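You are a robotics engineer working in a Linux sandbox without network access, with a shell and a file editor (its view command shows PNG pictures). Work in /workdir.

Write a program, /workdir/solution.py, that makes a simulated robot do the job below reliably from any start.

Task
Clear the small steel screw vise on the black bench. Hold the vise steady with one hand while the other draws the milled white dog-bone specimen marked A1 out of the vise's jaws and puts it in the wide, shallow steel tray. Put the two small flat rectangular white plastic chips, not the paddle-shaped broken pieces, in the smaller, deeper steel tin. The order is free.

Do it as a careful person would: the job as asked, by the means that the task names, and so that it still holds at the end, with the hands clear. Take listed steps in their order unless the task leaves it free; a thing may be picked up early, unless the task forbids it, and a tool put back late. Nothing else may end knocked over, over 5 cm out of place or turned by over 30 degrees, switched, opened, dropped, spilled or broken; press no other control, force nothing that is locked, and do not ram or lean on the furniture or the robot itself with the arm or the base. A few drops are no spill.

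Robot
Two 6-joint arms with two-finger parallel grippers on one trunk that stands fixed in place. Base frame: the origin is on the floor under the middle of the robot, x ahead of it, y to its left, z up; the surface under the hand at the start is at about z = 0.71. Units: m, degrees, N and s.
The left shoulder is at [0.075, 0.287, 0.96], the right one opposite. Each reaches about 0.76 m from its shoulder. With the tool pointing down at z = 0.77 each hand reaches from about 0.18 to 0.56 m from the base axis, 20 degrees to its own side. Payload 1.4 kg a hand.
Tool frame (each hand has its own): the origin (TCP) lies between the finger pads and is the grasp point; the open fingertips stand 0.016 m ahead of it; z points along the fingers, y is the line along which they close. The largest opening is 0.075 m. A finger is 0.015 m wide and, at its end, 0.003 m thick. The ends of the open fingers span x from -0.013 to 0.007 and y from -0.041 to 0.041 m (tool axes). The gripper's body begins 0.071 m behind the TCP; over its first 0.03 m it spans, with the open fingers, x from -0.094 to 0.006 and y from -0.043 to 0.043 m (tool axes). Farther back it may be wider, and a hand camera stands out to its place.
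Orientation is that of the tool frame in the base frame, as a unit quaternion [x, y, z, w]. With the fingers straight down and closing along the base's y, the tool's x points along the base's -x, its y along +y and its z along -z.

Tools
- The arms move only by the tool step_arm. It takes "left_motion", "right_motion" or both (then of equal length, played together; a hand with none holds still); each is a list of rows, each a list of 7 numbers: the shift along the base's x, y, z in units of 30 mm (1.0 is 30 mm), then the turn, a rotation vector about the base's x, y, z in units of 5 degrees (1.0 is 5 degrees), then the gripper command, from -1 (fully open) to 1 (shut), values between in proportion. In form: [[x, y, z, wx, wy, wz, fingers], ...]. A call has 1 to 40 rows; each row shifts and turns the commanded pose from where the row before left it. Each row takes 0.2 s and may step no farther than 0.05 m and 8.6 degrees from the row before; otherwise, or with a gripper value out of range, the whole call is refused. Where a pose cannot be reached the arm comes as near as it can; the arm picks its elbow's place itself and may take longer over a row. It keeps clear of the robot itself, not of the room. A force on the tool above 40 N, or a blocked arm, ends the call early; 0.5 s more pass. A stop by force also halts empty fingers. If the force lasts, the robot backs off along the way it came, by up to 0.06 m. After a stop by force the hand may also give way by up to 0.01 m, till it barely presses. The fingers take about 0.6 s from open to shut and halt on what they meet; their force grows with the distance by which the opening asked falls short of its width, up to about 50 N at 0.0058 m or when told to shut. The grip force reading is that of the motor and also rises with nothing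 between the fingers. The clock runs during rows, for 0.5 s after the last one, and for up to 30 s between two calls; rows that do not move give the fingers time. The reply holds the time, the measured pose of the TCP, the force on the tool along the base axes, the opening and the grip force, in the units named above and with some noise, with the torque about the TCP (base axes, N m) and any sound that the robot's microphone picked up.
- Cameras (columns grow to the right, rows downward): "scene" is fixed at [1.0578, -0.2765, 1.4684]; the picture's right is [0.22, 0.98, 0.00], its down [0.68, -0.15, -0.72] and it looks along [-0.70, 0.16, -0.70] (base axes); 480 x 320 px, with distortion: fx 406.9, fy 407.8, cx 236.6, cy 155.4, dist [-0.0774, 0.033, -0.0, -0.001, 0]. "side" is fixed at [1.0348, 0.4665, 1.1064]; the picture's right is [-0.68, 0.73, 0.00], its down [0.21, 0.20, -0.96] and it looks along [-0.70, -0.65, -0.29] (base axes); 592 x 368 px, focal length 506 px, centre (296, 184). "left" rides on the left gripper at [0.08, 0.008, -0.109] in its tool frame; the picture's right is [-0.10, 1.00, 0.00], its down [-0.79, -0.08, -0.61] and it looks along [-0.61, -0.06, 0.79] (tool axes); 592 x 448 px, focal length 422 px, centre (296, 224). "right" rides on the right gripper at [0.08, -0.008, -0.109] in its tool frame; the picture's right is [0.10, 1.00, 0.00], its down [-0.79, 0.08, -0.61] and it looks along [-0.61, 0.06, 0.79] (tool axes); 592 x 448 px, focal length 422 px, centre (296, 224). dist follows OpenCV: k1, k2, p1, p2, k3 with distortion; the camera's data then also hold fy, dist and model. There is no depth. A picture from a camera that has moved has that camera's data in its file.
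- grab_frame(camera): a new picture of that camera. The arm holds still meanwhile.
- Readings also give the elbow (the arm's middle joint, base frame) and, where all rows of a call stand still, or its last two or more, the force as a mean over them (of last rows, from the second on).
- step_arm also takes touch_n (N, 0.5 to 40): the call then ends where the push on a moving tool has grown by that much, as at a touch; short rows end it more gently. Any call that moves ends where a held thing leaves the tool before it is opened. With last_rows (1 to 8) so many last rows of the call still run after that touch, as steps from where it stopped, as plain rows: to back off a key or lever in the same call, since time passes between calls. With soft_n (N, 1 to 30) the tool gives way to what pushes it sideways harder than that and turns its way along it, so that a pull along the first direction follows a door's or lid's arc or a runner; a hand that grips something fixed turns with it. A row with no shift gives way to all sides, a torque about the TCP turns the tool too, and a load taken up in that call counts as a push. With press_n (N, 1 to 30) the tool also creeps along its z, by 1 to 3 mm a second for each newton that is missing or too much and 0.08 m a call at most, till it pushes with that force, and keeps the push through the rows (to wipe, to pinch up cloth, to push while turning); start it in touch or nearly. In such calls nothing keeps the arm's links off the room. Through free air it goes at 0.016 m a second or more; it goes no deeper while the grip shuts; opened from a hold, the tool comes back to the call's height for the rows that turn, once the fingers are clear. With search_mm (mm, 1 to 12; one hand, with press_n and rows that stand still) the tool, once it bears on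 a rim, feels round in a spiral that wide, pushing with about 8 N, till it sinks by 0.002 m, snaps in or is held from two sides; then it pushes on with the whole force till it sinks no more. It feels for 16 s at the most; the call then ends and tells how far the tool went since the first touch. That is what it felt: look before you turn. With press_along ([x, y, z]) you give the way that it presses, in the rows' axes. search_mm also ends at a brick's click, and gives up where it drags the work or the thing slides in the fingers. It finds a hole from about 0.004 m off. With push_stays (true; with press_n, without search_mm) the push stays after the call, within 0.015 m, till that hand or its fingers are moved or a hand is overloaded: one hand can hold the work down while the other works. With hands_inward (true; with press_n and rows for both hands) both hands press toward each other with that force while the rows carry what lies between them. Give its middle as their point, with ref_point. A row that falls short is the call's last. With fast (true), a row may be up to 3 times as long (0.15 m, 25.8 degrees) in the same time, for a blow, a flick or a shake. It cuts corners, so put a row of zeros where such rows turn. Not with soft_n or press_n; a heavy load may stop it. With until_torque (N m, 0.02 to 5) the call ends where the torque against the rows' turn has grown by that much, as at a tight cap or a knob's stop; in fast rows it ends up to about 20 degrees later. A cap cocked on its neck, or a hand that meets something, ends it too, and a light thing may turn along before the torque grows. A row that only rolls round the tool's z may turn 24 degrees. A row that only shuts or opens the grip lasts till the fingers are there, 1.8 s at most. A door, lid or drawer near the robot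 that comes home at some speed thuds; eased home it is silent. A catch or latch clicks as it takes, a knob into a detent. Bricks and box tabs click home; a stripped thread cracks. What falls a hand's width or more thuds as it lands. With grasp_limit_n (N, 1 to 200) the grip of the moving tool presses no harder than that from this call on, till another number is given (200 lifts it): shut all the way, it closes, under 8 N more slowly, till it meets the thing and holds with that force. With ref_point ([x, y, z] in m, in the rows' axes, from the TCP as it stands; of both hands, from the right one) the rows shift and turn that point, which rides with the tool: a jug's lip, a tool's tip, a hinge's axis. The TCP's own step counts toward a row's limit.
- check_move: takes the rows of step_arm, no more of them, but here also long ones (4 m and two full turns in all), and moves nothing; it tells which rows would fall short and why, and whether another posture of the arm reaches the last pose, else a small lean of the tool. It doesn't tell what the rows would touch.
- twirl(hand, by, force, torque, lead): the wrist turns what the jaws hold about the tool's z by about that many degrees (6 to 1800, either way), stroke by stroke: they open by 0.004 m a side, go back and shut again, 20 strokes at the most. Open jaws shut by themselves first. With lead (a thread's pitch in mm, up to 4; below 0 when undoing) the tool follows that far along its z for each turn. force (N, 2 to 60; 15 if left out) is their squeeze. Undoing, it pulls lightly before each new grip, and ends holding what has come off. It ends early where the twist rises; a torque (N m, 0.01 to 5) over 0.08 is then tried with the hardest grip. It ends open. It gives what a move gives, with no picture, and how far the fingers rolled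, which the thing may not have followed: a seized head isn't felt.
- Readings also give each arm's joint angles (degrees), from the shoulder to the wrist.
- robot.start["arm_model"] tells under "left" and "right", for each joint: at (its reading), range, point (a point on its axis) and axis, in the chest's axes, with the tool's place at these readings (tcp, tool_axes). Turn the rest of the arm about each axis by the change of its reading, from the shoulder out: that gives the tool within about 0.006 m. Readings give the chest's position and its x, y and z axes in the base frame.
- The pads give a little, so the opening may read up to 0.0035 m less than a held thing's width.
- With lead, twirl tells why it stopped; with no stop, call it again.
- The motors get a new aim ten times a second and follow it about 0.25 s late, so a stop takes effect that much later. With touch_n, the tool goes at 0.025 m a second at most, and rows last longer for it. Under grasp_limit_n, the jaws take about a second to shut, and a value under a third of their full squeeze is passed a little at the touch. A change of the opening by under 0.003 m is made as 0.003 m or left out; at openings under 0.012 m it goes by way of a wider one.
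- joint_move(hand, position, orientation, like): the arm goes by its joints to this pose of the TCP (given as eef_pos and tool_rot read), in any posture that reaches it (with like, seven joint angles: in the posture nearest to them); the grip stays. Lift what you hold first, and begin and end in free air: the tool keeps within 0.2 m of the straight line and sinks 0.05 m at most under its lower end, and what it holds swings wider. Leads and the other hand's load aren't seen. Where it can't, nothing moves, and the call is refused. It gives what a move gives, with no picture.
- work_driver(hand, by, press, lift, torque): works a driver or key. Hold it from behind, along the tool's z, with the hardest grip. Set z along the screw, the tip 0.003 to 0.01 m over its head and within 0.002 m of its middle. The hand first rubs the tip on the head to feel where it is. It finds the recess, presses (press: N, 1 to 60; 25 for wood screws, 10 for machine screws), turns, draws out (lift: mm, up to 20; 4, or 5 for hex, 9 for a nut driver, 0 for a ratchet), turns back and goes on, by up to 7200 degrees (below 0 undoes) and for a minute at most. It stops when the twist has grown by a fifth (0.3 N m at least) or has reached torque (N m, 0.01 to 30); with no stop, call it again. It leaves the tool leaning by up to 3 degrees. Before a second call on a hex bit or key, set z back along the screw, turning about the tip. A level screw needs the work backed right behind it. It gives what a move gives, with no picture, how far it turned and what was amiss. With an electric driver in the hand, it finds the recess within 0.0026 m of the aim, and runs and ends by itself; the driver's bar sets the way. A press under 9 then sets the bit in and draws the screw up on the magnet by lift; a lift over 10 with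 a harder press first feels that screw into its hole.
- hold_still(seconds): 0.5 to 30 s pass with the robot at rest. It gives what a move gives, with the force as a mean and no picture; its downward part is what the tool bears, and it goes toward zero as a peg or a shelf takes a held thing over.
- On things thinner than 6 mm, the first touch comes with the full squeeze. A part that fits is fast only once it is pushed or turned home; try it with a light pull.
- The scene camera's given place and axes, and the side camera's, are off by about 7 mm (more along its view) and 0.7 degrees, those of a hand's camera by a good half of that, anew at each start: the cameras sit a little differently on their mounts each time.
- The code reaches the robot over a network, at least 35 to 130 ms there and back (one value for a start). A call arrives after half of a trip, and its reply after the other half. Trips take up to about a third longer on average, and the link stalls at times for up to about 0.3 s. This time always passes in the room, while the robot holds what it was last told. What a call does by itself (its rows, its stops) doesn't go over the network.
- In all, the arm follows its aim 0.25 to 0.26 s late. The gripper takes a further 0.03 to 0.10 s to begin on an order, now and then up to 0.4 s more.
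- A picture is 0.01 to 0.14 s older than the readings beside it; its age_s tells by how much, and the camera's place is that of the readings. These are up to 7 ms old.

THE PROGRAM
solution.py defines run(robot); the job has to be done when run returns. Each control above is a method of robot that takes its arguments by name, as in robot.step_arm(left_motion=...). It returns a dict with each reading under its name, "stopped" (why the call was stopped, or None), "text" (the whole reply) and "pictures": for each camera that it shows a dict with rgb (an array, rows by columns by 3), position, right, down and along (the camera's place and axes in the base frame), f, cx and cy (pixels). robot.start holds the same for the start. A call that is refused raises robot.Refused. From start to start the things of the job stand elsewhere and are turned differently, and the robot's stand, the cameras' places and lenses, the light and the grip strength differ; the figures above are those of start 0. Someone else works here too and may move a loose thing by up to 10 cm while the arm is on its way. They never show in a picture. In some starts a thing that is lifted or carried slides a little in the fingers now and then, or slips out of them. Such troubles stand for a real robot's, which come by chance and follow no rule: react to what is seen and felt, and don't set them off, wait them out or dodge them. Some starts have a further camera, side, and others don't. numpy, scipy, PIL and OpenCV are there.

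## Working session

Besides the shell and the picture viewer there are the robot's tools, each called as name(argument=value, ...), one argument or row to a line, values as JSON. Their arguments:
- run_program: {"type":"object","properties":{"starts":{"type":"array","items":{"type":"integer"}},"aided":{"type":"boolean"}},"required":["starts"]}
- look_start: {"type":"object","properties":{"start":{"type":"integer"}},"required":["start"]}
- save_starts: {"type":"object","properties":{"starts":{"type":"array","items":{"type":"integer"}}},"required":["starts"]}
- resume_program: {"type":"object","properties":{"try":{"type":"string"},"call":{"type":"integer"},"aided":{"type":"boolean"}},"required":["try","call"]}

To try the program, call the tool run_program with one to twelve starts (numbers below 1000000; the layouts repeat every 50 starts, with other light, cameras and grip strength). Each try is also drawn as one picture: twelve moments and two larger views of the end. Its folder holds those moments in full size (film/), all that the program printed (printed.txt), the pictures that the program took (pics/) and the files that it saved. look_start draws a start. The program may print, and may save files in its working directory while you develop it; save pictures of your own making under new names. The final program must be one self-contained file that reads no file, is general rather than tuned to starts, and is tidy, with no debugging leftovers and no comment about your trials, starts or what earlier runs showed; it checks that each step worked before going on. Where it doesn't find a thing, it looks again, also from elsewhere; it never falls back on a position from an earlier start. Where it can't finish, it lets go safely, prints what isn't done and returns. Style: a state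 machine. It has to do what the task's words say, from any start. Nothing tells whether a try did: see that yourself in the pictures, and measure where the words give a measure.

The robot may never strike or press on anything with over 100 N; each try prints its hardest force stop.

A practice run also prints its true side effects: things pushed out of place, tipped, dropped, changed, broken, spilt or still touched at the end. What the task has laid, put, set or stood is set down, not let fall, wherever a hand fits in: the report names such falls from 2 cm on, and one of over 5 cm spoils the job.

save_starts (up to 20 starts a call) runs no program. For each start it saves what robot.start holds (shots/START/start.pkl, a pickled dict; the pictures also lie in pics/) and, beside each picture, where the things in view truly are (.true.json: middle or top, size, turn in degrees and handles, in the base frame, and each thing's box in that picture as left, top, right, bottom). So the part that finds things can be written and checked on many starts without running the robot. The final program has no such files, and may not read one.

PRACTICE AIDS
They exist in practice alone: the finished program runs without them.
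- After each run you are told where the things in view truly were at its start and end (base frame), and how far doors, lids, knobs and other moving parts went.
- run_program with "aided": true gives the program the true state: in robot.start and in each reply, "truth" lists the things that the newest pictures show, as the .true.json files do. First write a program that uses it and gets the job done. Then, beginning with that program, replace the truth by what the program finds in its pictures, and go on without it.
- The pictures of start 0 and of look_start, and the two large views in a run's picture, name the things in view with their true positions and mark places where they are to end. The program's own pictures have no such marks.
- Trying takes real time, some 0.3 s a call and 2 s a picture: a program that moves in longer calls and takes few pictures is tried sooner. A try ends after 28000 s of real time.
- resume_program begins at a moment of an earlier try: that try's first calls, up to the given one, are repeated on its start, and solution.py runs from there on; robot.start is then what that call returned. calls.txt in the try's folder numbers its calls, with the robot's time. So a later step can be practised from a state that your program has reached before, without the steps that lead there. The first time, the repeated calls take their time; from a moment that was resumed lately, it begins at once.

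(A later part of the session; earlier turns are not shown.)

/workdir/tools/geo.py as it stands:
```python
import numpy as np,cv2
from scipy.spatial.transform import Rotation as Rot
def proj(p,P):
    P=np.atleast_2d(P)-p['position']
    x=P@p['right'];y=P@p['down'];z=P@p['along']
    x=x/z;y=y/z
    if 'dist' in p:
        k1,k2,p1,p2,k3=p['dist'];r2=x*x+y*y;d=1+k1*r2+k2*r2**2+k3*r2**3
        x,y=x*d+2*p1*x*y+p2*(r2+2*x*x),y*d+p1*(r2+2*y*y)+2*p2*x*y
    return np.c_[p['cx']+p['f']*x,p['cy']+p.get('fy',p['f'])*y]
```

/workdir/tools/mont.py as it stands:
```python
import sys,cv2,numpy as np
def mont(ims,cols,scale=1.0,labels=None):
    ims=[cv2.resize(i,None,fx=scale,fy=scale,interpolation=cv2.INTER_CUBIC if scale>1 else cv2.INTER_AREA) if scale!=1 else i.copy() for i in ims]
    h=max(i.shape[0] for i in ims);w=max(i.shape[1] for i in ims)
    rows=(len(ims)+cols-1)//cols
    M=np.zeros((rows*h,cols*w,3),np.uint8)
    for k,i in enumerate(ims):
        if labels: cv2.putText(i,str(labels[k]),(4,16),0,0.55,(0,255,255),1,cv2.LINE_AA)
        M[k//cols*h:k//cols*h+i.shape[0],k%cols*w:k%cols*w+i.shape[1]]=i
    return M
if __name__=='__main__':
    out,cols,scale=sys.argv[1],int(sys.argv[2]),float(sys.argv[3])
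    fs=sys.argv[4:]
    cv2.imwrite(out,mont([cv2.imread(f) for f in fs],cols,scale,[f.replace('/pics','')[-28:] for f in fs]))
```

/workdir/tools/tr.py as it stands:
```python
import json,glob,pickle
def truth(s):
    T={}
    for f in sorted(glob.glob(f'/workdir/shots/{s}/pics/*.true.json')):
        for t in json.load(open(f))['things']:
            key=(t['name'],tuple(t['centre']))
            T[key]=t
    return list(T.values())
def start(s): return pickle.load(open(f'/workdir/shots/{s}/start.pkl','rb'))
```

View /workdir/v/a.png

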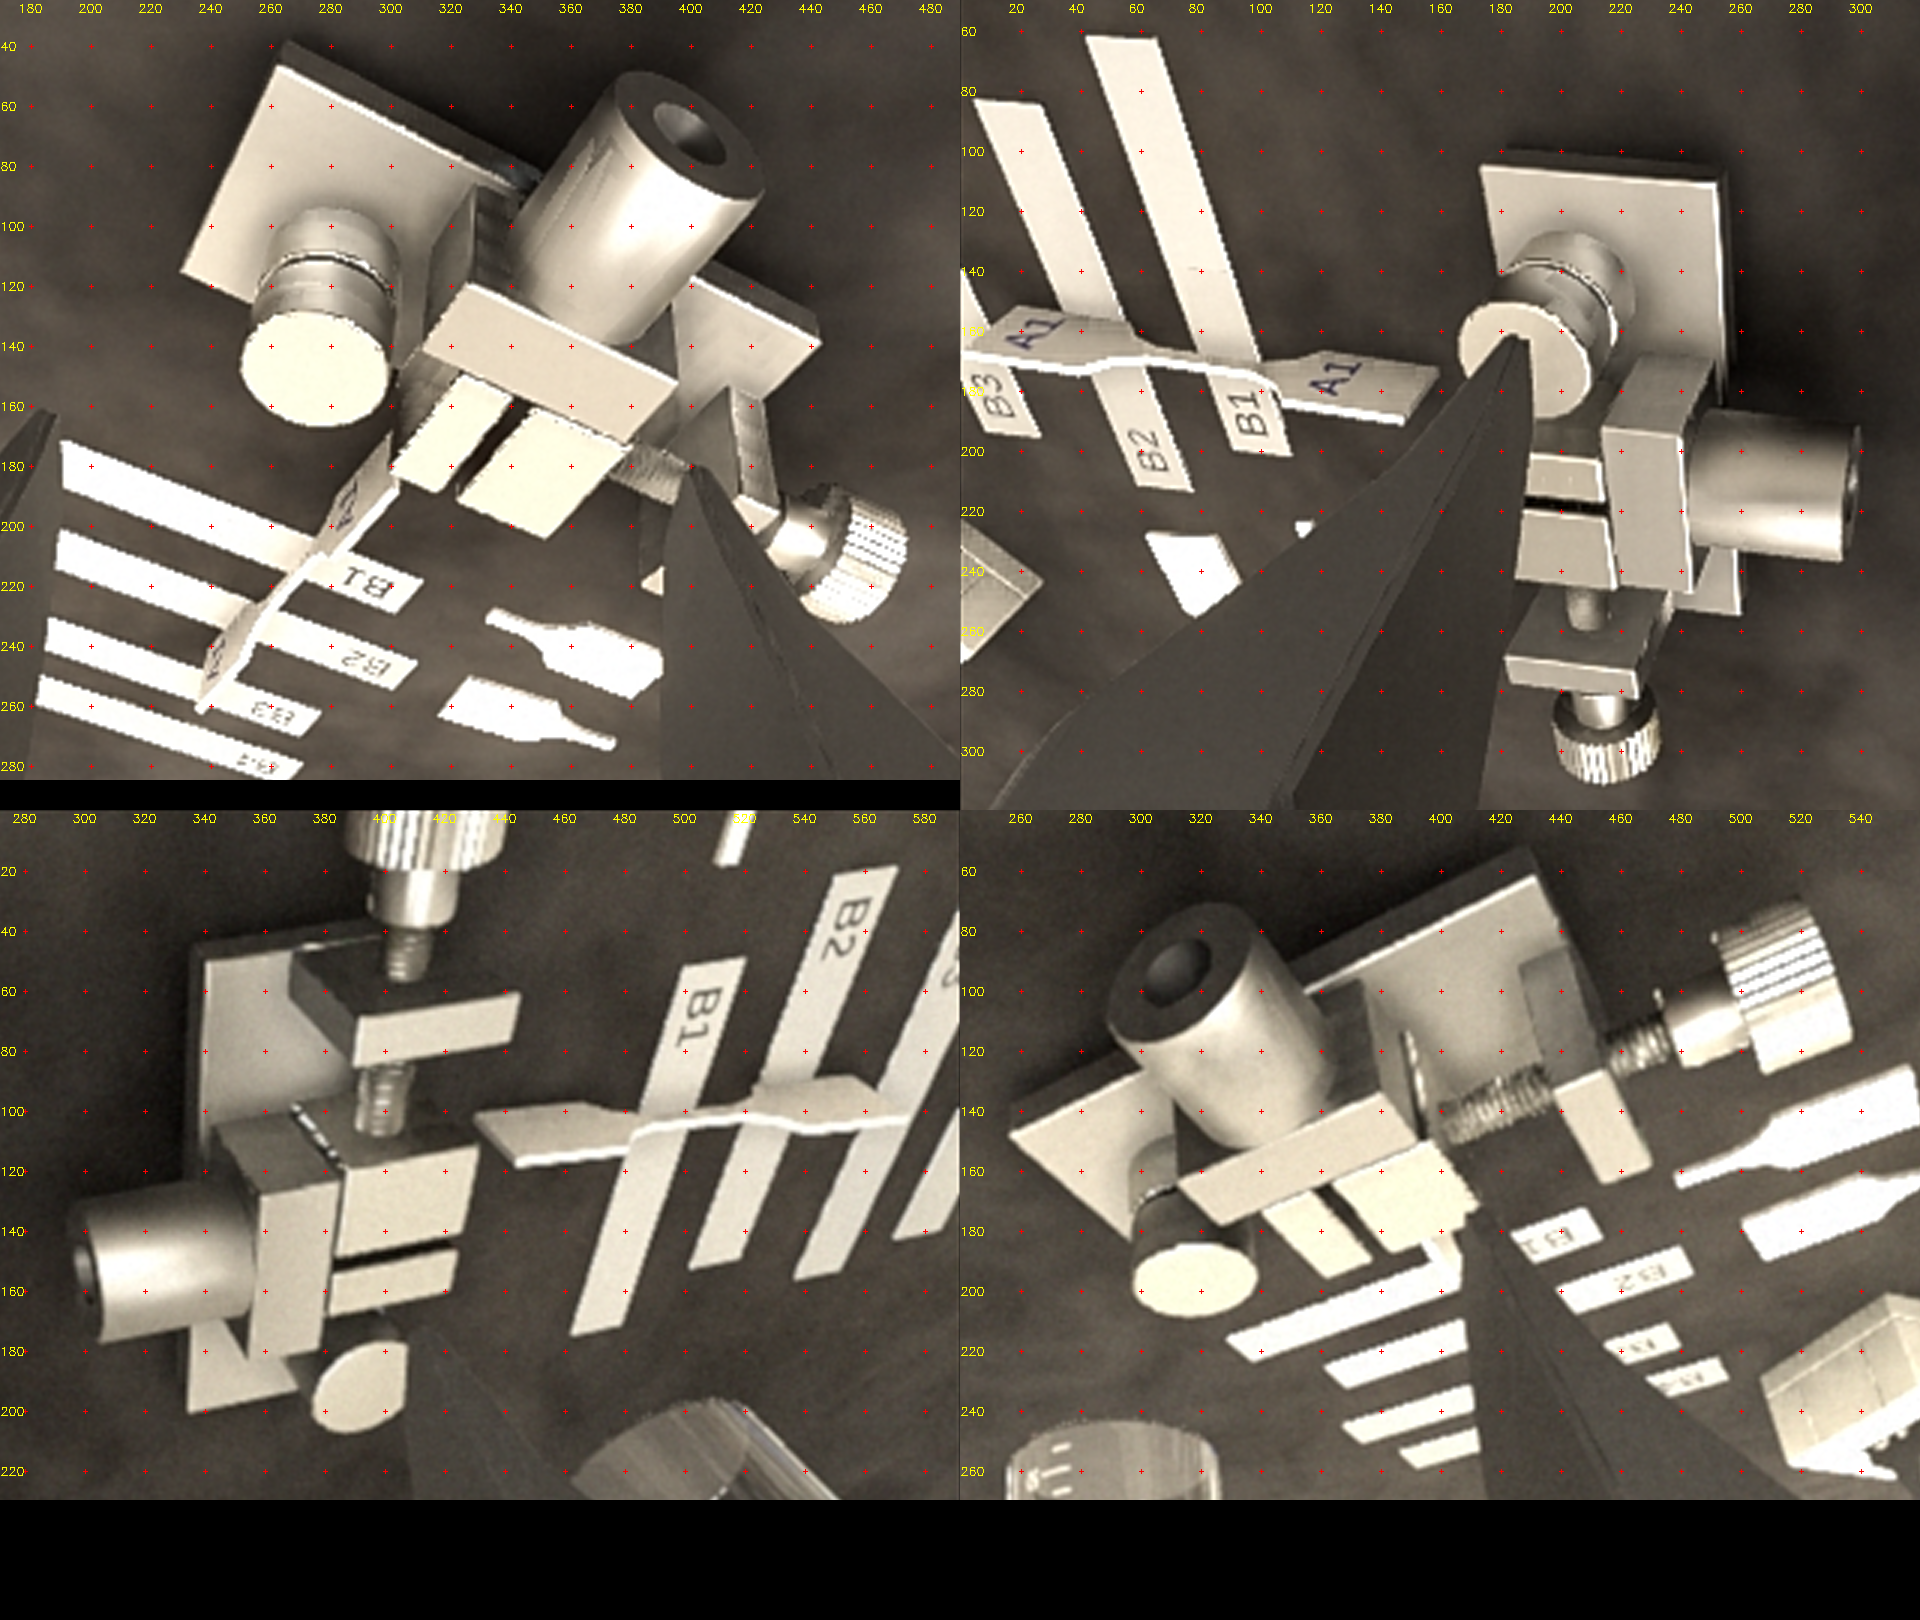

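```bash
cd /workdir; cat > /tmp/ba.py <<'E'
import sys;sys.path.insert(0,'tools')
from geo import *
import json
from scipy.optimize import least_squares
V=np.array([0.557,-0.053,0.71])
par=dict(px0=-.008,px1=.037,py0=-.0545,py1=.0545,pz=.006,bx0=-.008,bx1=.005,by0=-.018,by1=.02,bz=.045,jx1=.035,jz=.043,fy0=-.01,fy1=-.002,my0=0.,my1=.018,kx0=.008,kx1=.037,ky0=.045,ky1=.053,kz=.043,ox=.02,oy=-.03,oz=.045,sx=-.037,sy=.002,sz=.03,
 ax=.062,ay=.004,az0=.001,az1=.021,ex=.162,ey=-.003,ez=.022,zero=0.)
def strip(i,nf,s):
    x={1:.670,2:.701,3:.738}[i]+(.0075 if nf=='f' else -.0075);y={1:-.071,2:-.056,3:-.068}[i]+(.05 if s=='+' else -.05)
    return np.array([x,y,.7115])-V
obs={'009_right':((0,0,170,25),[('px0 py0 pz',279,65),('px1 py0 pz',180,271),('px0 py1 pz',821,343),('px0 py0 zero',289,41),('bx0 by0 bz',469,283),('bx1 by0 bz',422,348),('bx1 by1 bz',628,443),('bx0 by1 bz',678,382),('jx1 fy0 jz',391,473),('jx1 fy1 jz',436,492),('jx1 my0 jz',458,502),('jx1 my1 jz',546,540),('ox oy oz',314,370),('sx sy sz',689,134),('1n-',62,440),('1f-',63,485),('1n+',423,581),('1f+',398,613),('2n-',57,529),('2f-',56,567),('2n+',417,661),('2f+',395,690),('3n-',48,617),('3f-',46,648),('3n+',321,711),('3f+',303,736),('ex ey ez',199,711)]),
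'019_right':((960,0,0,50),[('px1 py0 pz',1479,165),('px0 py0 pz',1718,182),('px0 py1 pz',1741,613),('bx1 by0 bz',1603,426),('bx0 by0 bz',1682,431),('bx1 by1 bz',1617,587),('bx0 by1 bz',1692,591),('kx1 ky0 kz',1507,655),('kx0 ky0 kz',1637,669),('kx1 ky1 kz',1506,683),('kx0 ky1 kz',1636,697),('1f-',1085,37),('1n-',1158,39),('1f+',1233,452),('1n+',1292,457),('2f-',973,99),('2n-',1042,104),('2f+',1137,486),('2n+',1194,491),('ax ay az0',1440,369),('ax ay az1',1403,424),('ox oy oz',1525,361)]),
'023_left':((0,810,272,0),[('px0 py1 pz',205,962),('px0 py0 pz',188,1413),('bx0 by1 bz',260,1194),('bx1 by1 bz',336,1181),('bx0 by0 bz',249,1359),('bx1 by0 bz',321,1349),('jx1 my1 jz',477,1145),('jx1 my0 jz',460,1234),('jx1 fy1 jz',458,1250),('jx1 fy0 jz',450,1295),('kx0 ky1 kz',358,1016),('kx1 ky1 kz',520,992),('kx1 ky0 kz',513,1041),('kx0 ky0 kz',354,1067),('1n+',682,967),('1f+',746,957),('1n-',569,1336),('1f-',622,1326),('2n+',834,876),('2f+',898,865),('2n-',689,1269),('2f-',742,1259),('3n-',793,1280),('3f-',841,1272),('ax ay az0',474,1113),('ax ay az1',516,1165),('ex ey ez',908,1120)]),
'026_left':((960,810,240,40),[('px0 py1 pz',1535,875),('px0 py0 pz',1009,1135),('px0 py1 zero',1527,847),('bx0 by0 bz',1178,1183),('bx1 by0 bz',1224,1225),('bx0 by1 bz',1381,1092),('bx1 by1 bz',1417,1139),('jx1 fy0 jz',1329,1278),('jx1 fy1 jz',1372,1261),('jx1 my0 jz',1392,1253),('kx0 ky0 kz',1553,1089),('kx0 ky1 kz',1602,1069),('kx1 ky1 kz',1652,1166),('kx1 ky0 kz',1604,1184),('ox oy oz',1195,1280),('sx sy sz',1177,972),('1n-',1226,1338),('1f-',1255,1362),('1n+',1585,1207),('1f+',1603,1238),('2n-',1324,1367),('2f-',1346,1388),('2n+',1677,1245),('2f+',1695,1273)])}
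keys=[k for k in par if k!='zero']
cams={n:{k:np.array(v) if isinstance(v,list) else v for k,v in json.load(open(f'runs/004_start0/pics/{n}.json')).items()} for n in obs}
def cam(n,d):
    c=dict(cams[n]);R=Rot.from_rotvec(d[3:6]).as_matrix();c['position']=c['position']+d[:3]
    for k in('right','down','along'):c[k]=R@c[k]
    return c
def res(x):
    p=dict(zip(keys,x));p['zero']=0;out=[]
    for i,(n,(o,L)) in enumerate(obs.items()):
        c=cam(n,x[len(keys)+6*i:])
        for s,X,Y in L:
            P=strip(int(s[0]),s[1],s[2]) if s[0].isdigit() else np.array([p[k] for k in s.split()])
            out+=list(proj(c,P+V)[0]-[o[2]+(X-o[0])/3,o[3]+(Y-o[1])/3])
    return np.array(out)
r=least_squares(res,np.r_[[par[k] for k in keys],np.zeros(24)],loss='soft_l1')
print({k:round(float(v)*1000,1) for k,v in zip(keys,r.x)},np.sqrt(np.mean(r.fun**2)),np.abs(r.fun).max())
for i,n in enumerate(obs):
    d=r.x[len(keys)+6*i:][:6];c=cams[n]
    Rc=np.c_[c['right'],c['down'],c['along']]
    tcp=c['position']+Rc@np.array([0.0,0.0,0.135])
    print(n,np.round(d[:3]*1000,1),np.round(np.degrees(d[3:]),2),'near tcp',np.round(1000*(d[:3]+np.cross(d[3:],tcp-c['position'])),1))
E
python3 /tmp/ba.py
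```

```text
{'px0': -7.5, 'px1': 38.6, 'py0': -55.8, 'py1': 55.0, 'pz': 11.6, 'bx0': -5.5, 'bx1': 10.0, 'by0': -18.2, 'by1': 22.3, 'bz': 40.0, 'jx1': 38.2, 'jz': 40.9, 'fy0': -9.6, 'fy1': 0.3, 'my0': 4.7, 'my1': 24.4, 'kx0': 8.6, 'kx1': 38.8, 'ky0': 46.1, 'ky1': 54.7, 'kz': 42.4, 'ox': 22.6, 'oy': -31.9, 'oz': 41.0, 'sx': -37.0, 'sy': 2.0, 'sz': 26.2, 'ax': 63.3, 'ay': 3.5, 'az0': -2.0, 'az1': 19.1, 'ex': 164.2, 'ey': -4.6, 'ez': 20.5} 2.6145734242607004 23.234426117012845
009_right [ -1.2 -10.   10.6] [-4.31  0.17  5.35] near tcp [-5.  -6.7  7.4]
019_right [13.6 -1.8  9. ] [-3.34 -0.68  6.19] near tcp [ 4.9 -5.   4. ]
023_left [-11.9   5.4  -1.1] [-0.84 -1.83  2.1 ] near tcp [-5.3  4.6  0.7]
026_left [-15.9  -4.7  -2.9] [-0.8  -1.81  2.24] near tcp [-11.   -2.    0.9]
```

```bash
cd /workdir; cat >> /tmp/ba.py <<'E'
k=0
for n,(o,L) in obs.items():
    for s,X,Y in L:
        e=r.fun[k:k+2];k+=2
        if np.abs(e).max()>1.5: print(n,s,e.round(1))
E
python3 /tmp/ba.py | tail -n +6
```

```text
009_right px0 py0 pz [0.2 2. ]
009_right px0 py1 pz [-2.1 -0.4]
009_right px0 py0 zero [-0.3 -1.8]
009_right bx1 by1 bz [-1.6 -1.2]
009_right 1n- [-6.4 -1.7]
009_right 1f- [-12.1  -3.4]
009_right 2n- [4.1 2.1]
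009_right 2n+ [1.5 0.8]
009_right 3n- [-19.8  -6.3]
009_right 3f- [-23.2  -6.9]
009_right 3n+ [1.6 0.7]
019_right px1 py0 pz [ 0.4 -2.4]
019_right kx1 ky0 kz [-1.8 -0.4]
019_right 1n- [-0.1  1.7]
026_left px0 py1 zero [-1.5 -5.8]
```

```bash
cd /workdir; python3 - <<'E'
s=open('/tmp/ba.py').read()
for t in ["('1n-',62,440),","('1f-',63,485),","('2n-',57,529),","('2f-',56,567),","('3n-',48,617),","('3f-',46,648),"]: s=s.replace(t,'')
open('/tmp/ba.py','w').write(s)
E
python3 /tmp/ba.py
```

```text
{'px0': -6.5, 'px1': 39.5, 'py0': -54.4, 'py1': 55.2, 'pz': 11.1, 'bx0': -4.6, 'bx1': 10.8, 'by0': -17.2, 'by1': 22.8, 'bz': 39.3, 'jx1': 38.5, 'jz': 40.4, 'fy0': -8.7, 'fy1': 1.1, 'my0': 5.4, 'my1': 24.9, 'kx0': 9.3, 'kx1': 39.3, 'ky0': 46.5, 'ky1': 55.0, 'kz': 41.8, 'ox': 23.2, 'oy': -30.7, 'oz': 40.4, 'sx': -34.9, 'sy': 2.6, 'sz': 24.7, 'ax': 63.8, 'ay': 3.8, 'az0': -2.3, 'az1': 18.7, 'ex': 162.0, 'ey': -3.4, 'ez': 21.9} 0.7234210654436732 5.38789426054236
009_right [ 0.6 -7.3  5.1] [-4.58 -0.49  5.5 ] near tcp [-2.3 -4.2  2.9]
019_right [14.2  0.4  8.8] [-3.61 -0.63  6.04] near tcp [ 5.7 -3.4  3.4]
023_left [-10.7   5.9  -4.2] [-1.05 -2.07  1.92] near tcp [-4.1  4.7 -1.9]
026_left [-13.7  -3.1  -5.7] [-1.04 -1.99  1.97] near tcp [-8.9 -1.2 -1.3]
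009_right px0 py0 zero [-0.3 -3.5]
019_right kx1 ky0 kz [-1.6 -0.4]
026_left px0 py1 zero [-1.5 -5.4]
```

```bash
cd /workdir; cat > /tmp/k.py <<'E'
import sys;sys.path.insert(0,'tools')
from tr import *;from geo import *
np.set_printoptions(precision=4,suppress=True)
def fkall(m,q):
    R=np.eye(3);t=np.zeros(3);pts=[];ax=[]
    for a,p,q0,qq in zip(m['axis'],m['point'],m['at'],q):
        a=np.array(a);p=np.array(p)
        pts.append(R@p+t);ax.append(R@a)
        if not a.any():continue
        Q=Rot.from_rotvec(a/np.linalg.norm(a)*np.radians(qq-q0)).as_matrix()
        t=R@(p-Q@p)+t;R=R@Q
    return np.array(pts),np.array(ax),R@m['tcp']+t,R@np.array(m['tool_axes']).T
for s in (0,7):
  for h in('left','right'):
    m=start(s)['arm_model'][h]
    P,A,t,R=fkall(m,[0,0,0,90,0,90,0]);print(s,h);print(np.c_[P,A][[0,1,3,4,5,6]]);print(t,R.ravel())
print(fkall(m,[0,0,0,0,0,90,0])[0])
E
python3 /tmp/k.py
```

```text
0 left
[[ 0.06    0.3    -0.0409  0.      0.     -1.    ]
 [ 0.08    0.3     0.     -0.      1.      0.    ]
 [ 0.08    0.3     0.264  -0.      1.     -0.    ]
 [ 0.325   0.3     0.324  -0.      1.     -0.    ]
 [ 0.399   0.3     0.3636 -0.0001 -0.      1.    ]
 [ 0.4343  0.3     0.3241 -1.     -0.      0.    ]]
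[0.5653 0.3    0.2801] [-0.  0.  1. -0.  1.  0. -1. -0. -0.]
0 right
[[ 0.06   -0.3    -0.0409  0.      0.      1.    ]
 [ 0.08   -0.3    -0.     -0.      1.      0.    ]
 [ 0.08   -0.2999  0.264  -0.      1.     -0.    ]
 [ 0.3251 -0.3     0.324  -0.      1.     -0.    ]
 [ 0.399  -0.3     0.3634 -0.0001 -0.     -1.    ]
 [ 0.4344 -0.3     0.324   1.      0.     -0.0001]]
[ 0.5653 -0.3     0.2799] [-0.0001 -0.      1.      0.      1.      0.     -1.      0.0001 -0.0001]
7 left
[[ 0.06    0.3    -0.0409  0.      0.     -1.    ]
 [ 0.08    0.3    -0.      0.      1.      0.    ]
 [ 0.08    0.2999  0.264   0.      1.      0.    ]
 [ 0.325   0.3     0.3239  0.      1.      0.    ]
 [ 0.399   0.3     0.3634  0.0001 -0.      1.    ]
 [ 0.4343  0.3     0.3239 -1.      0.0001  0.0001]]
[0.5653 0.3    0.2799] [-0.0001  0.0001  1.      0.0001  1.     -0.0001 -1.      0.0001 -0.0001]
7 right
[[ 0.06   -0.3    -0.0409  0.      0.      1.    ]
 [ 0.0799 -0.3     0.     -0.0001  1.      0.    ]
 [ 0.08   -0.3     0.264  -0.0001  1.     -0.    ]
 [ 0.325  -0.3     0.3241 -0.0001  1.     -0.    ]
 [ 0.399  -0.3     0.3636 -0.     -0.     -1.    ]
 [ 0.4343 -0.3     0.3241  1.      0.0001 -0.    ]]
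[ 0.5653 -0.2999  0.2801] [ 0.0001 -0.0001  1.      0.      1.      0.0001 -1.      0.0001 -0.    ]
[[ 0.06   -0.3    -0.0409]
 [ 0.0799 -0.3     0.    ]
 [ 0.0799 -0.3     0.    ]
 [ 0.08   -0.3     0.264 ]
 [ 0.02   -0.3     0.509 ]
 [-0.0195 -0.3     0.583 ]
 [ 0.02   -0.3001  0.6183]]
```

```bash
cd /workdir; python3 - <<'E'
import sys;sys.path.insert(0,'tools')
from tr import *
for s in (26,23,7,9,27,15): 
    p=start(s)['pictures']['side'];print(s,p['position'],p['along'],p['f'])
E
cat > tools/xlib.py <<'E'
import numpy as np, pickle, time
from scipy.spatial.transform import Rotation as Rot
def tool(yaw=0,tilt=0,az=0):
    R0=np.diag([-1.,1,-1])
    a=np.radians(az)
    return Rot.from_rotvec(np.radians(tilt)*np.array([np.sin(a),-np.cos(a),0])).as_matrix()@Rot.from_euler('z',yaw,degrees=True).as_matrix()@R0
class X:
    def __init__(s,robot): s.robot=robot;s.last=robot.start;s.log=[];s.g={'left':-1,'right':-1}
    def pose(s,h):
        r=s.last;return np.array(r[h+'_eef_pos']),Rot.from_quat(r[h+'_tool_rot']).as_matrix()
    def rows(s,h,p,R,g,n=None):
        p0,R0=s.pose(h);d=np.array(p)-p0;w=Rot.from_matrix(R@R0.T).as_rotvec(degrees=True)
        n=n or int(max(np.linalg.norm(d)/0.03,np.linalg.norm(w)/7))+1
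        return [list(d/n/0.03)+list(w/n/5)+[g]]*n
    def go(s,h,p,R,g=None,n=None,**k):
        if g is not None: s.g[h]=g
        g=s.g[h]
        r=s.robot.step_arm(**{h+'_motion':s.rows(h,p,R,g,n)+[[0]*6+[g]]},**k);s.last=r
        p1,R1=s.pose(h)
        print(h,np.round(p,3),'err',np.round(p1-p,4),np.round(Rot.from_matrix(R1@R.T).as_rotvec(degrees=True),1),r['stopped'],r[h+'_contact_force'],r[h+'_joint angles'],r[h+'_grip_width'],r['clock'])
        return r
    def grab(s,c):
        r=s.robot.grab_frame(camera=c);s.log.append((dict(s.last,pictures=None),c,r['pictures'][c],r.get('truth')));return r
    def save(s): pickle.dump(s.log,open('log.pkl','wb'))
E
```

```text
26 [0.4858 0.9344 1.1014] [-0.0875 -0.9475 -0.3077] 494.9
23 [0.4369 0.8412 1.1272] [ 0.0138 -0.9401 -0.3406] 474.4
7 [0.5875 0.8036 1.1361] [-0.2411 -0.909  -0.3399] 491.7
9 [0.6023 0.8011 1.1785] [-0.2192 -0.8851 -0.4105] 438.6
27 [ 0.0393 -0.8195  1.0564] [ 0.5539  0.8026 -0.2214] 505.5
15 [ 0.1259 -0.8941  1.0237] [ 0.3592  0.915  -0.1839] 505.5
```

```bash
cd /workdir; (cat tools/xlib.py; cat <<'E'
def run(robot):
    x=X(robot)
    c=robot.start['pictures']['side']['position']
    P=np.array([c[0]-0.04,0.50,0.98])
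    x.go('left',P,tool(0));x.go('left',P,tool(0));x.grab('side')
    x.go('left',P,tool(0),1);x.grab('side')
    x.go('left',P,tool(90),1);x.go('left',P,tool(90));x.grab('side')
    x.go('left',P,tool(90),-1);x.grab('side')
    x.go('left',P-[0,0,0.1],tool(0));x.grab('side')
    x.go('left',P-[0,0,0.1],tool(-80));x.grab('side')
    x.go('left',[0.35,0.25,0.9],tool(0))
    # many views of the vise region
    for h,sg in (('right',-1),('left',1)):
        for (px,py,pz,yaw,tilt) in [(0.45,0.1,0.92,0,0),(0.5,0.0,0.86,15,10),(0.5,0.0,0.86,70,10),(0.5,-0.05,0.86,-40,10),(0.57,0.02,0.82,20,28),(0.52,0.1,0.82,50,15),(0.4,0.15,0.85,40,15),(0.55,0.05,0.9,20,20),(0.48,0.05,0.82,100,5)]:
            p=[px,0.047+sg*py,pz];az=np.degrees(np.arctan2(p[1]-sg*0.3,p[0]-0.06))
            x.go(h,p,tool(-sg*yaw,tilt,az),-0.2);x.grab(h)
        x.go(h,[0.35,sg*0.25,0.9],tool(0));x.grab(h)
    x.save()
E
) > solution.py
```

```text
(no output)
```

run_program(
  starts=[23],
)

```text
start 23: the program ran to its end; ended at 67 s after 55 calls; force stops 0; side effects: none; picture: runs/005_start23/film.png
truly, at the start (base frame, m): lower grip middle [0.607, 0.047, 0.732], turned -90.0 degrees; dog-bone specimen middle [0.694, 0.049, 0.721], turned -94.0 degrees; steel sample tray middle [0.551, -0.305, 0.727], turned 125.0 degrees; plastic offcut middle [0.463, 0.113, 0.712], turned -40.0 degrees; scrap tin middle [0.474, 0.306, 0.735], turned -171.0 degrees; plastic offcut middle [0.523, 0.127, 0.712], turned 149.0 degrees; lower grip clamp screw middle [0.629, 0.127, 0.74], turned to 480.0 degrees (shut 0.0, open 1320.0); lower grip jaw middle [0.63, 0.062, 0.739], slid to 0.002 (shut 0.0, open 0.006); green buffer plunger middle [0.73, 0.187, 0.764], slid to -0.0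 (shut 0.0, open 0.019); spent specimen piece middle [0.715, 0.125, 0.711], turned -180.0 degrees; spring buffer middle [0.73, 0.187, 0.73], turned -68.0 degrees; red buffer plunger middle [0.738, 0.3, 0.764], slid to -0.0 (shut 0.0, open 0.019); blue buffer plunger middle [0.758, 0.247, 0.764], slid to -0.0 (shut 0.0, open 0.019)
truly, at the end (base frame, m): lower grip middle [0.606, 0.114, 0.732], turned -112.0 degrees; dog-bone specimen middle [0.694, 0.049, 0.721], turned -94.0 degrees; steel sample tray middle [0.551, -0.305, 0.727], turned 125.0 degrees; plastic offcut middle [0.463, 0.113, 0.712], turned -40.0 degrees; scrap tin middle [0.474, 0.306, 0.735], turned -171.0 degrees; plastic offcut middle [0.523, 0.127, 0.712], turned 149.0 degrees; lower grip jaw middle [0.633, 0.119, 0.739], slid to 0.002 (shut 0.0, open 0.006); lower grip clamp screw middle [0.656, 0.179, 0.74], turned to 480.0 degrees (shut 0.0, open 1320.0); green buffer plunger middle [0.73, 0.187, 0.764], slid to -0.0 (shut 0.0, open 0.019); red buffer plunger middle [0.738, 0.3, 0.764], slid to -0.0 (shut 0.0, open 0.019); marker pen middle [0.721, -0.303, 0.719], turned -176.0 degrees; spring buffer middle [0.73, 0.187, 0.73], turned -68.0 degrees; spring buffer middle [0.738, 0.3, 0.73], turned -104.0 degrees; spent specimen piece middle [0.715, 0.125, 0.711], turned -180.0 degrees; blue buffer plunger middle [0.758, 0.247, 0.764], slid to -0.0 (shut 0.0, open 0.019); marker cap middle [0.726, -0.354, 0.718], turned -176.0 degrees
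truly, parts that move: lower grip clamp screw turns from 0 (shut) to 1320 (open) degrees: 480 at the start, 480 to 480 on the way, 480 at the end; lower grip jaw slides from 0 (shut) to 6 (open) mm: 2 at the start, 2 to 2 on the way, 2 at the end; green buffer plunger slides from 0 (shut) to 19 (open) mm: -0 at the start, -0 to -0 on the way, -0 at the end; red buffer plunger slides from 0 (shut) to 19 (open) mm: -0 at the start, -0 to -0 on the way, -0 at the end; blue buffer plunger slides from 0 (shut) to 19 (open) mm: -0 at the start, -0 to -0 on the way, -0 at the end; third bench drawer slides from 0 (shut) to 370 (open) mm: 0 at the start, 0 to 0 on the way, 0 at the end; first strip end turns from 0 (shut) to 90 (open) degrees: 0 at the start, 0 to 0 on the way, 0 at the end; second strip end turns from 0 (shut) to 90 (open) degrees: 0 at the start, 0 to 0 on the way, 0 at the end
423 -0.1206  0.0433] [-8.6 -1.6 46.3] None [-5.8, -4.2, -1.1] [32.6, 63.9, 0.0, 23.7, 86.6, 90.2, 25.8] 0.0451 27.3
right [0.57  0.027 0.82 ] err [-0.0285 -0.01    0.0205] [-2.3  4.7 -3.1] None [-0.7, 0.9, 1.6] [32.4, 74.8, 0.0, 17.7, 64.6, 90.6, 15.5] 0.0451 29.1
right [ 0.52  -0.053  0.82 ] err [-0.0046 -0.0008 -0.0173] [-1.   1.3 -0. ] None [8.3, 6.3, -0.1] [30.3, 62.0, 0.0, 50.5, 54.2, 90.7, -19.8] 0.0451 31.1
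right [ 0.4   -0.103  0.85 ] err [ 0.0049 -0.0027  0.005 ] [-0.2 -0.6  0.3] None [3.0, 1.2, -0.2] [30.7, 27.2, 0.0, 99.1, 38.2, 90.6, -9.7] 0.0451 33.0
right [ 0.55  -0.003  0.9  ] err [-0.0233 -0.015  -0.0013] [-0.9 -0.9  3. ] None [-7.0, -5.0, -0.9] [30.5, 65.9, 0.0, 21.5, 72.4, 89.9, 7.4] 0.0451 35.2
right [ 0.48  -0.003  0.82 ] err [-0.0018 -0.0031 -0.0106] [-0.6  0.7 -1.2] None [7.6, 5.4, 0.4] [39.5, 67.2, 0.0, 39.1, 69.7, 90.5, -59.4] 0.0451 38.5
right [ 0.35 -0.25  0.9 ] err [0.0027 0.0033 0.0049] [-0.8  0.1  1. ] None [4.6, 0.8, -0.5] [9.5, 17.4, 0.0, 101.8, 61.1, 90.8, 8.5] 0.0451 42.8
left [0.45  0.147 0.92 ] err [-0.0003 -0.0007  0.0064] [-0.3 -0.8 -0.3] None [-6.9, 3.2, -2.9] [19.5, 44.5, 0.0, 54.9, 79.7, 89.9, 19.1] 0.0451 44.9
left [0.5   0.047 0.86 ] err [-0.0004  0.0022  0.0005] [0.1 0.2 0.9] None [-9.0, 5.0, -1.5] [28.4, 63.4, 0.0, 34.4, 72.3, 89.9, 14.3] 0.0451 46.9
left [0.5   0.047 0.86 ] err [-0.0017 -0.0005 -0.0129] [ 0.7  0.9 -0.1] None [0.7, 0.4, -1.1] [33.2, 61.1, 0.0, 42.2, 67.9, 90.6, -36.9] 0.0451 49.4
left [ 0.5   -0.003  0.86 ] err [-0.0028  0.0345 -0.0038] [ 12.5  -7.2 -78.9] None [-3.7, 2.5, 0.2] [32.5, 71.9, 0.0, 18.4, 80.1, 90.7, -7.8] 0.0451 51.2
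left [0.57  0.067 0.82 ] err [ 0.0046 -0.0013  0.0008] [ 0.  -0.7  0.4] None [1.9, -0.3, 0.6] [24.2, 57.1, 0.0, 58.2, 36.1, 90.1, 4.3] 0.0451 52.9
left [0.52  0.147 0.82 ] err [-0.0051  0.0004 -0.0059] [-0.3  1.   0.6] None [-4.3, 1.7, -0.6] [21.1, 48.7, 0.0, 73.0, 44.2, 90.3, -28.3] 0.0451 54.9
left [0.4   0.197 0.85 ] err [ 0.0023 -0.0002  0.0054] [ 0.3 -0.2 -0.9] None [1.8, -2.2, 0.0] [19.8, 19.4, 0.0, 110.5, 35.0, 90.9, -21.4] 0.0451 56.9
left [0.55  0.097 0.9  ] err [0.0032 0.0032 0.0057] [-0.  -1.2  0.7] None [6.9, -1.6, 2.2] [22.0, 55.2, 0.0, 40.6, 63.1, 90.5, 2.6] 0.0451 59.3
left [0.48  0.097 0.82 ] err [-0.005   0.0002 -0.0105] [0.9 1.  0.5] None [3.5, -2.5, -1.4] [31.4, 49.8, 0.0, 72.5, 54.0, 90.8, -68.1] 0.0451 62.6
left [0.35 0.25 0.9 ] err [ 0.0049 -0.0039  0.0042] [ 1.4 -0.1 -1. ] None [3.0, -2.1, 0.7] [9.8, 17.8, 0.0, 101.4, 61.0, 91.4, 8.9] 0.0451 66.6
```

```bash
cd /workdir; cat > /tmp/b.py <<'E'
import sys;sys.path.insert(0,'tools')
from mont import mont;from geo import *
import pickle
L=pickle.load(open('runs/005_start23/log.pkl','rb'))
ims=[]
for r,c,p,_ in L[:6]:
    t=np.array(r['left_eef_pos']);R=Rot.from_quat(r['left_tool_rot']).as_matrix()
    im=(255*(p['rgb'][...,::-1]/255.)**0.6).astype(np.uint8)
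    k=2.6
    c=proj(p,t+R@[-0.02,0,-0.07])[0]
    M=np.array([[k,0,320-k*c[0]],[0,k,350-k*c[1]]])
    im=cv2.warpAffine(im,M,(640,700),flags=cv2.INTER_CUBIC)
    for P in [t,t+R@[0,0,.016],t+R@[-.044,0,-.1663],t+R@[.08,.008,-.109]]:
        u=proj(p,P)[0]*k+M[:,2];cv2.circle(im,(int(u[0]),int(u[1])),4,(0,0,255),1)
    print(np.linalg.norm(t-p['position']),(t-p['position'])@p['along'])
    ims.append(im)
cv2.imwrite('v/a.png',mont(ims,3))
cv2.imwrite('v/b.png',mont([p['rgb'][...,::-1] for r,c,p,_ in L[6:]],5,0.64,list(range(6,26))))
E
python3 /tmp/b.py
```

```text
0.37294098728887387 0.36950702999999996
0.3745657352187997 0.37109437999999995
0.3761805018870595 0.37238589999999994
0.37408964166359904 0.37065435999999996
0.41610216293597885 0.39895523999999993
0.4281333203571055 0.40777721999999994
```

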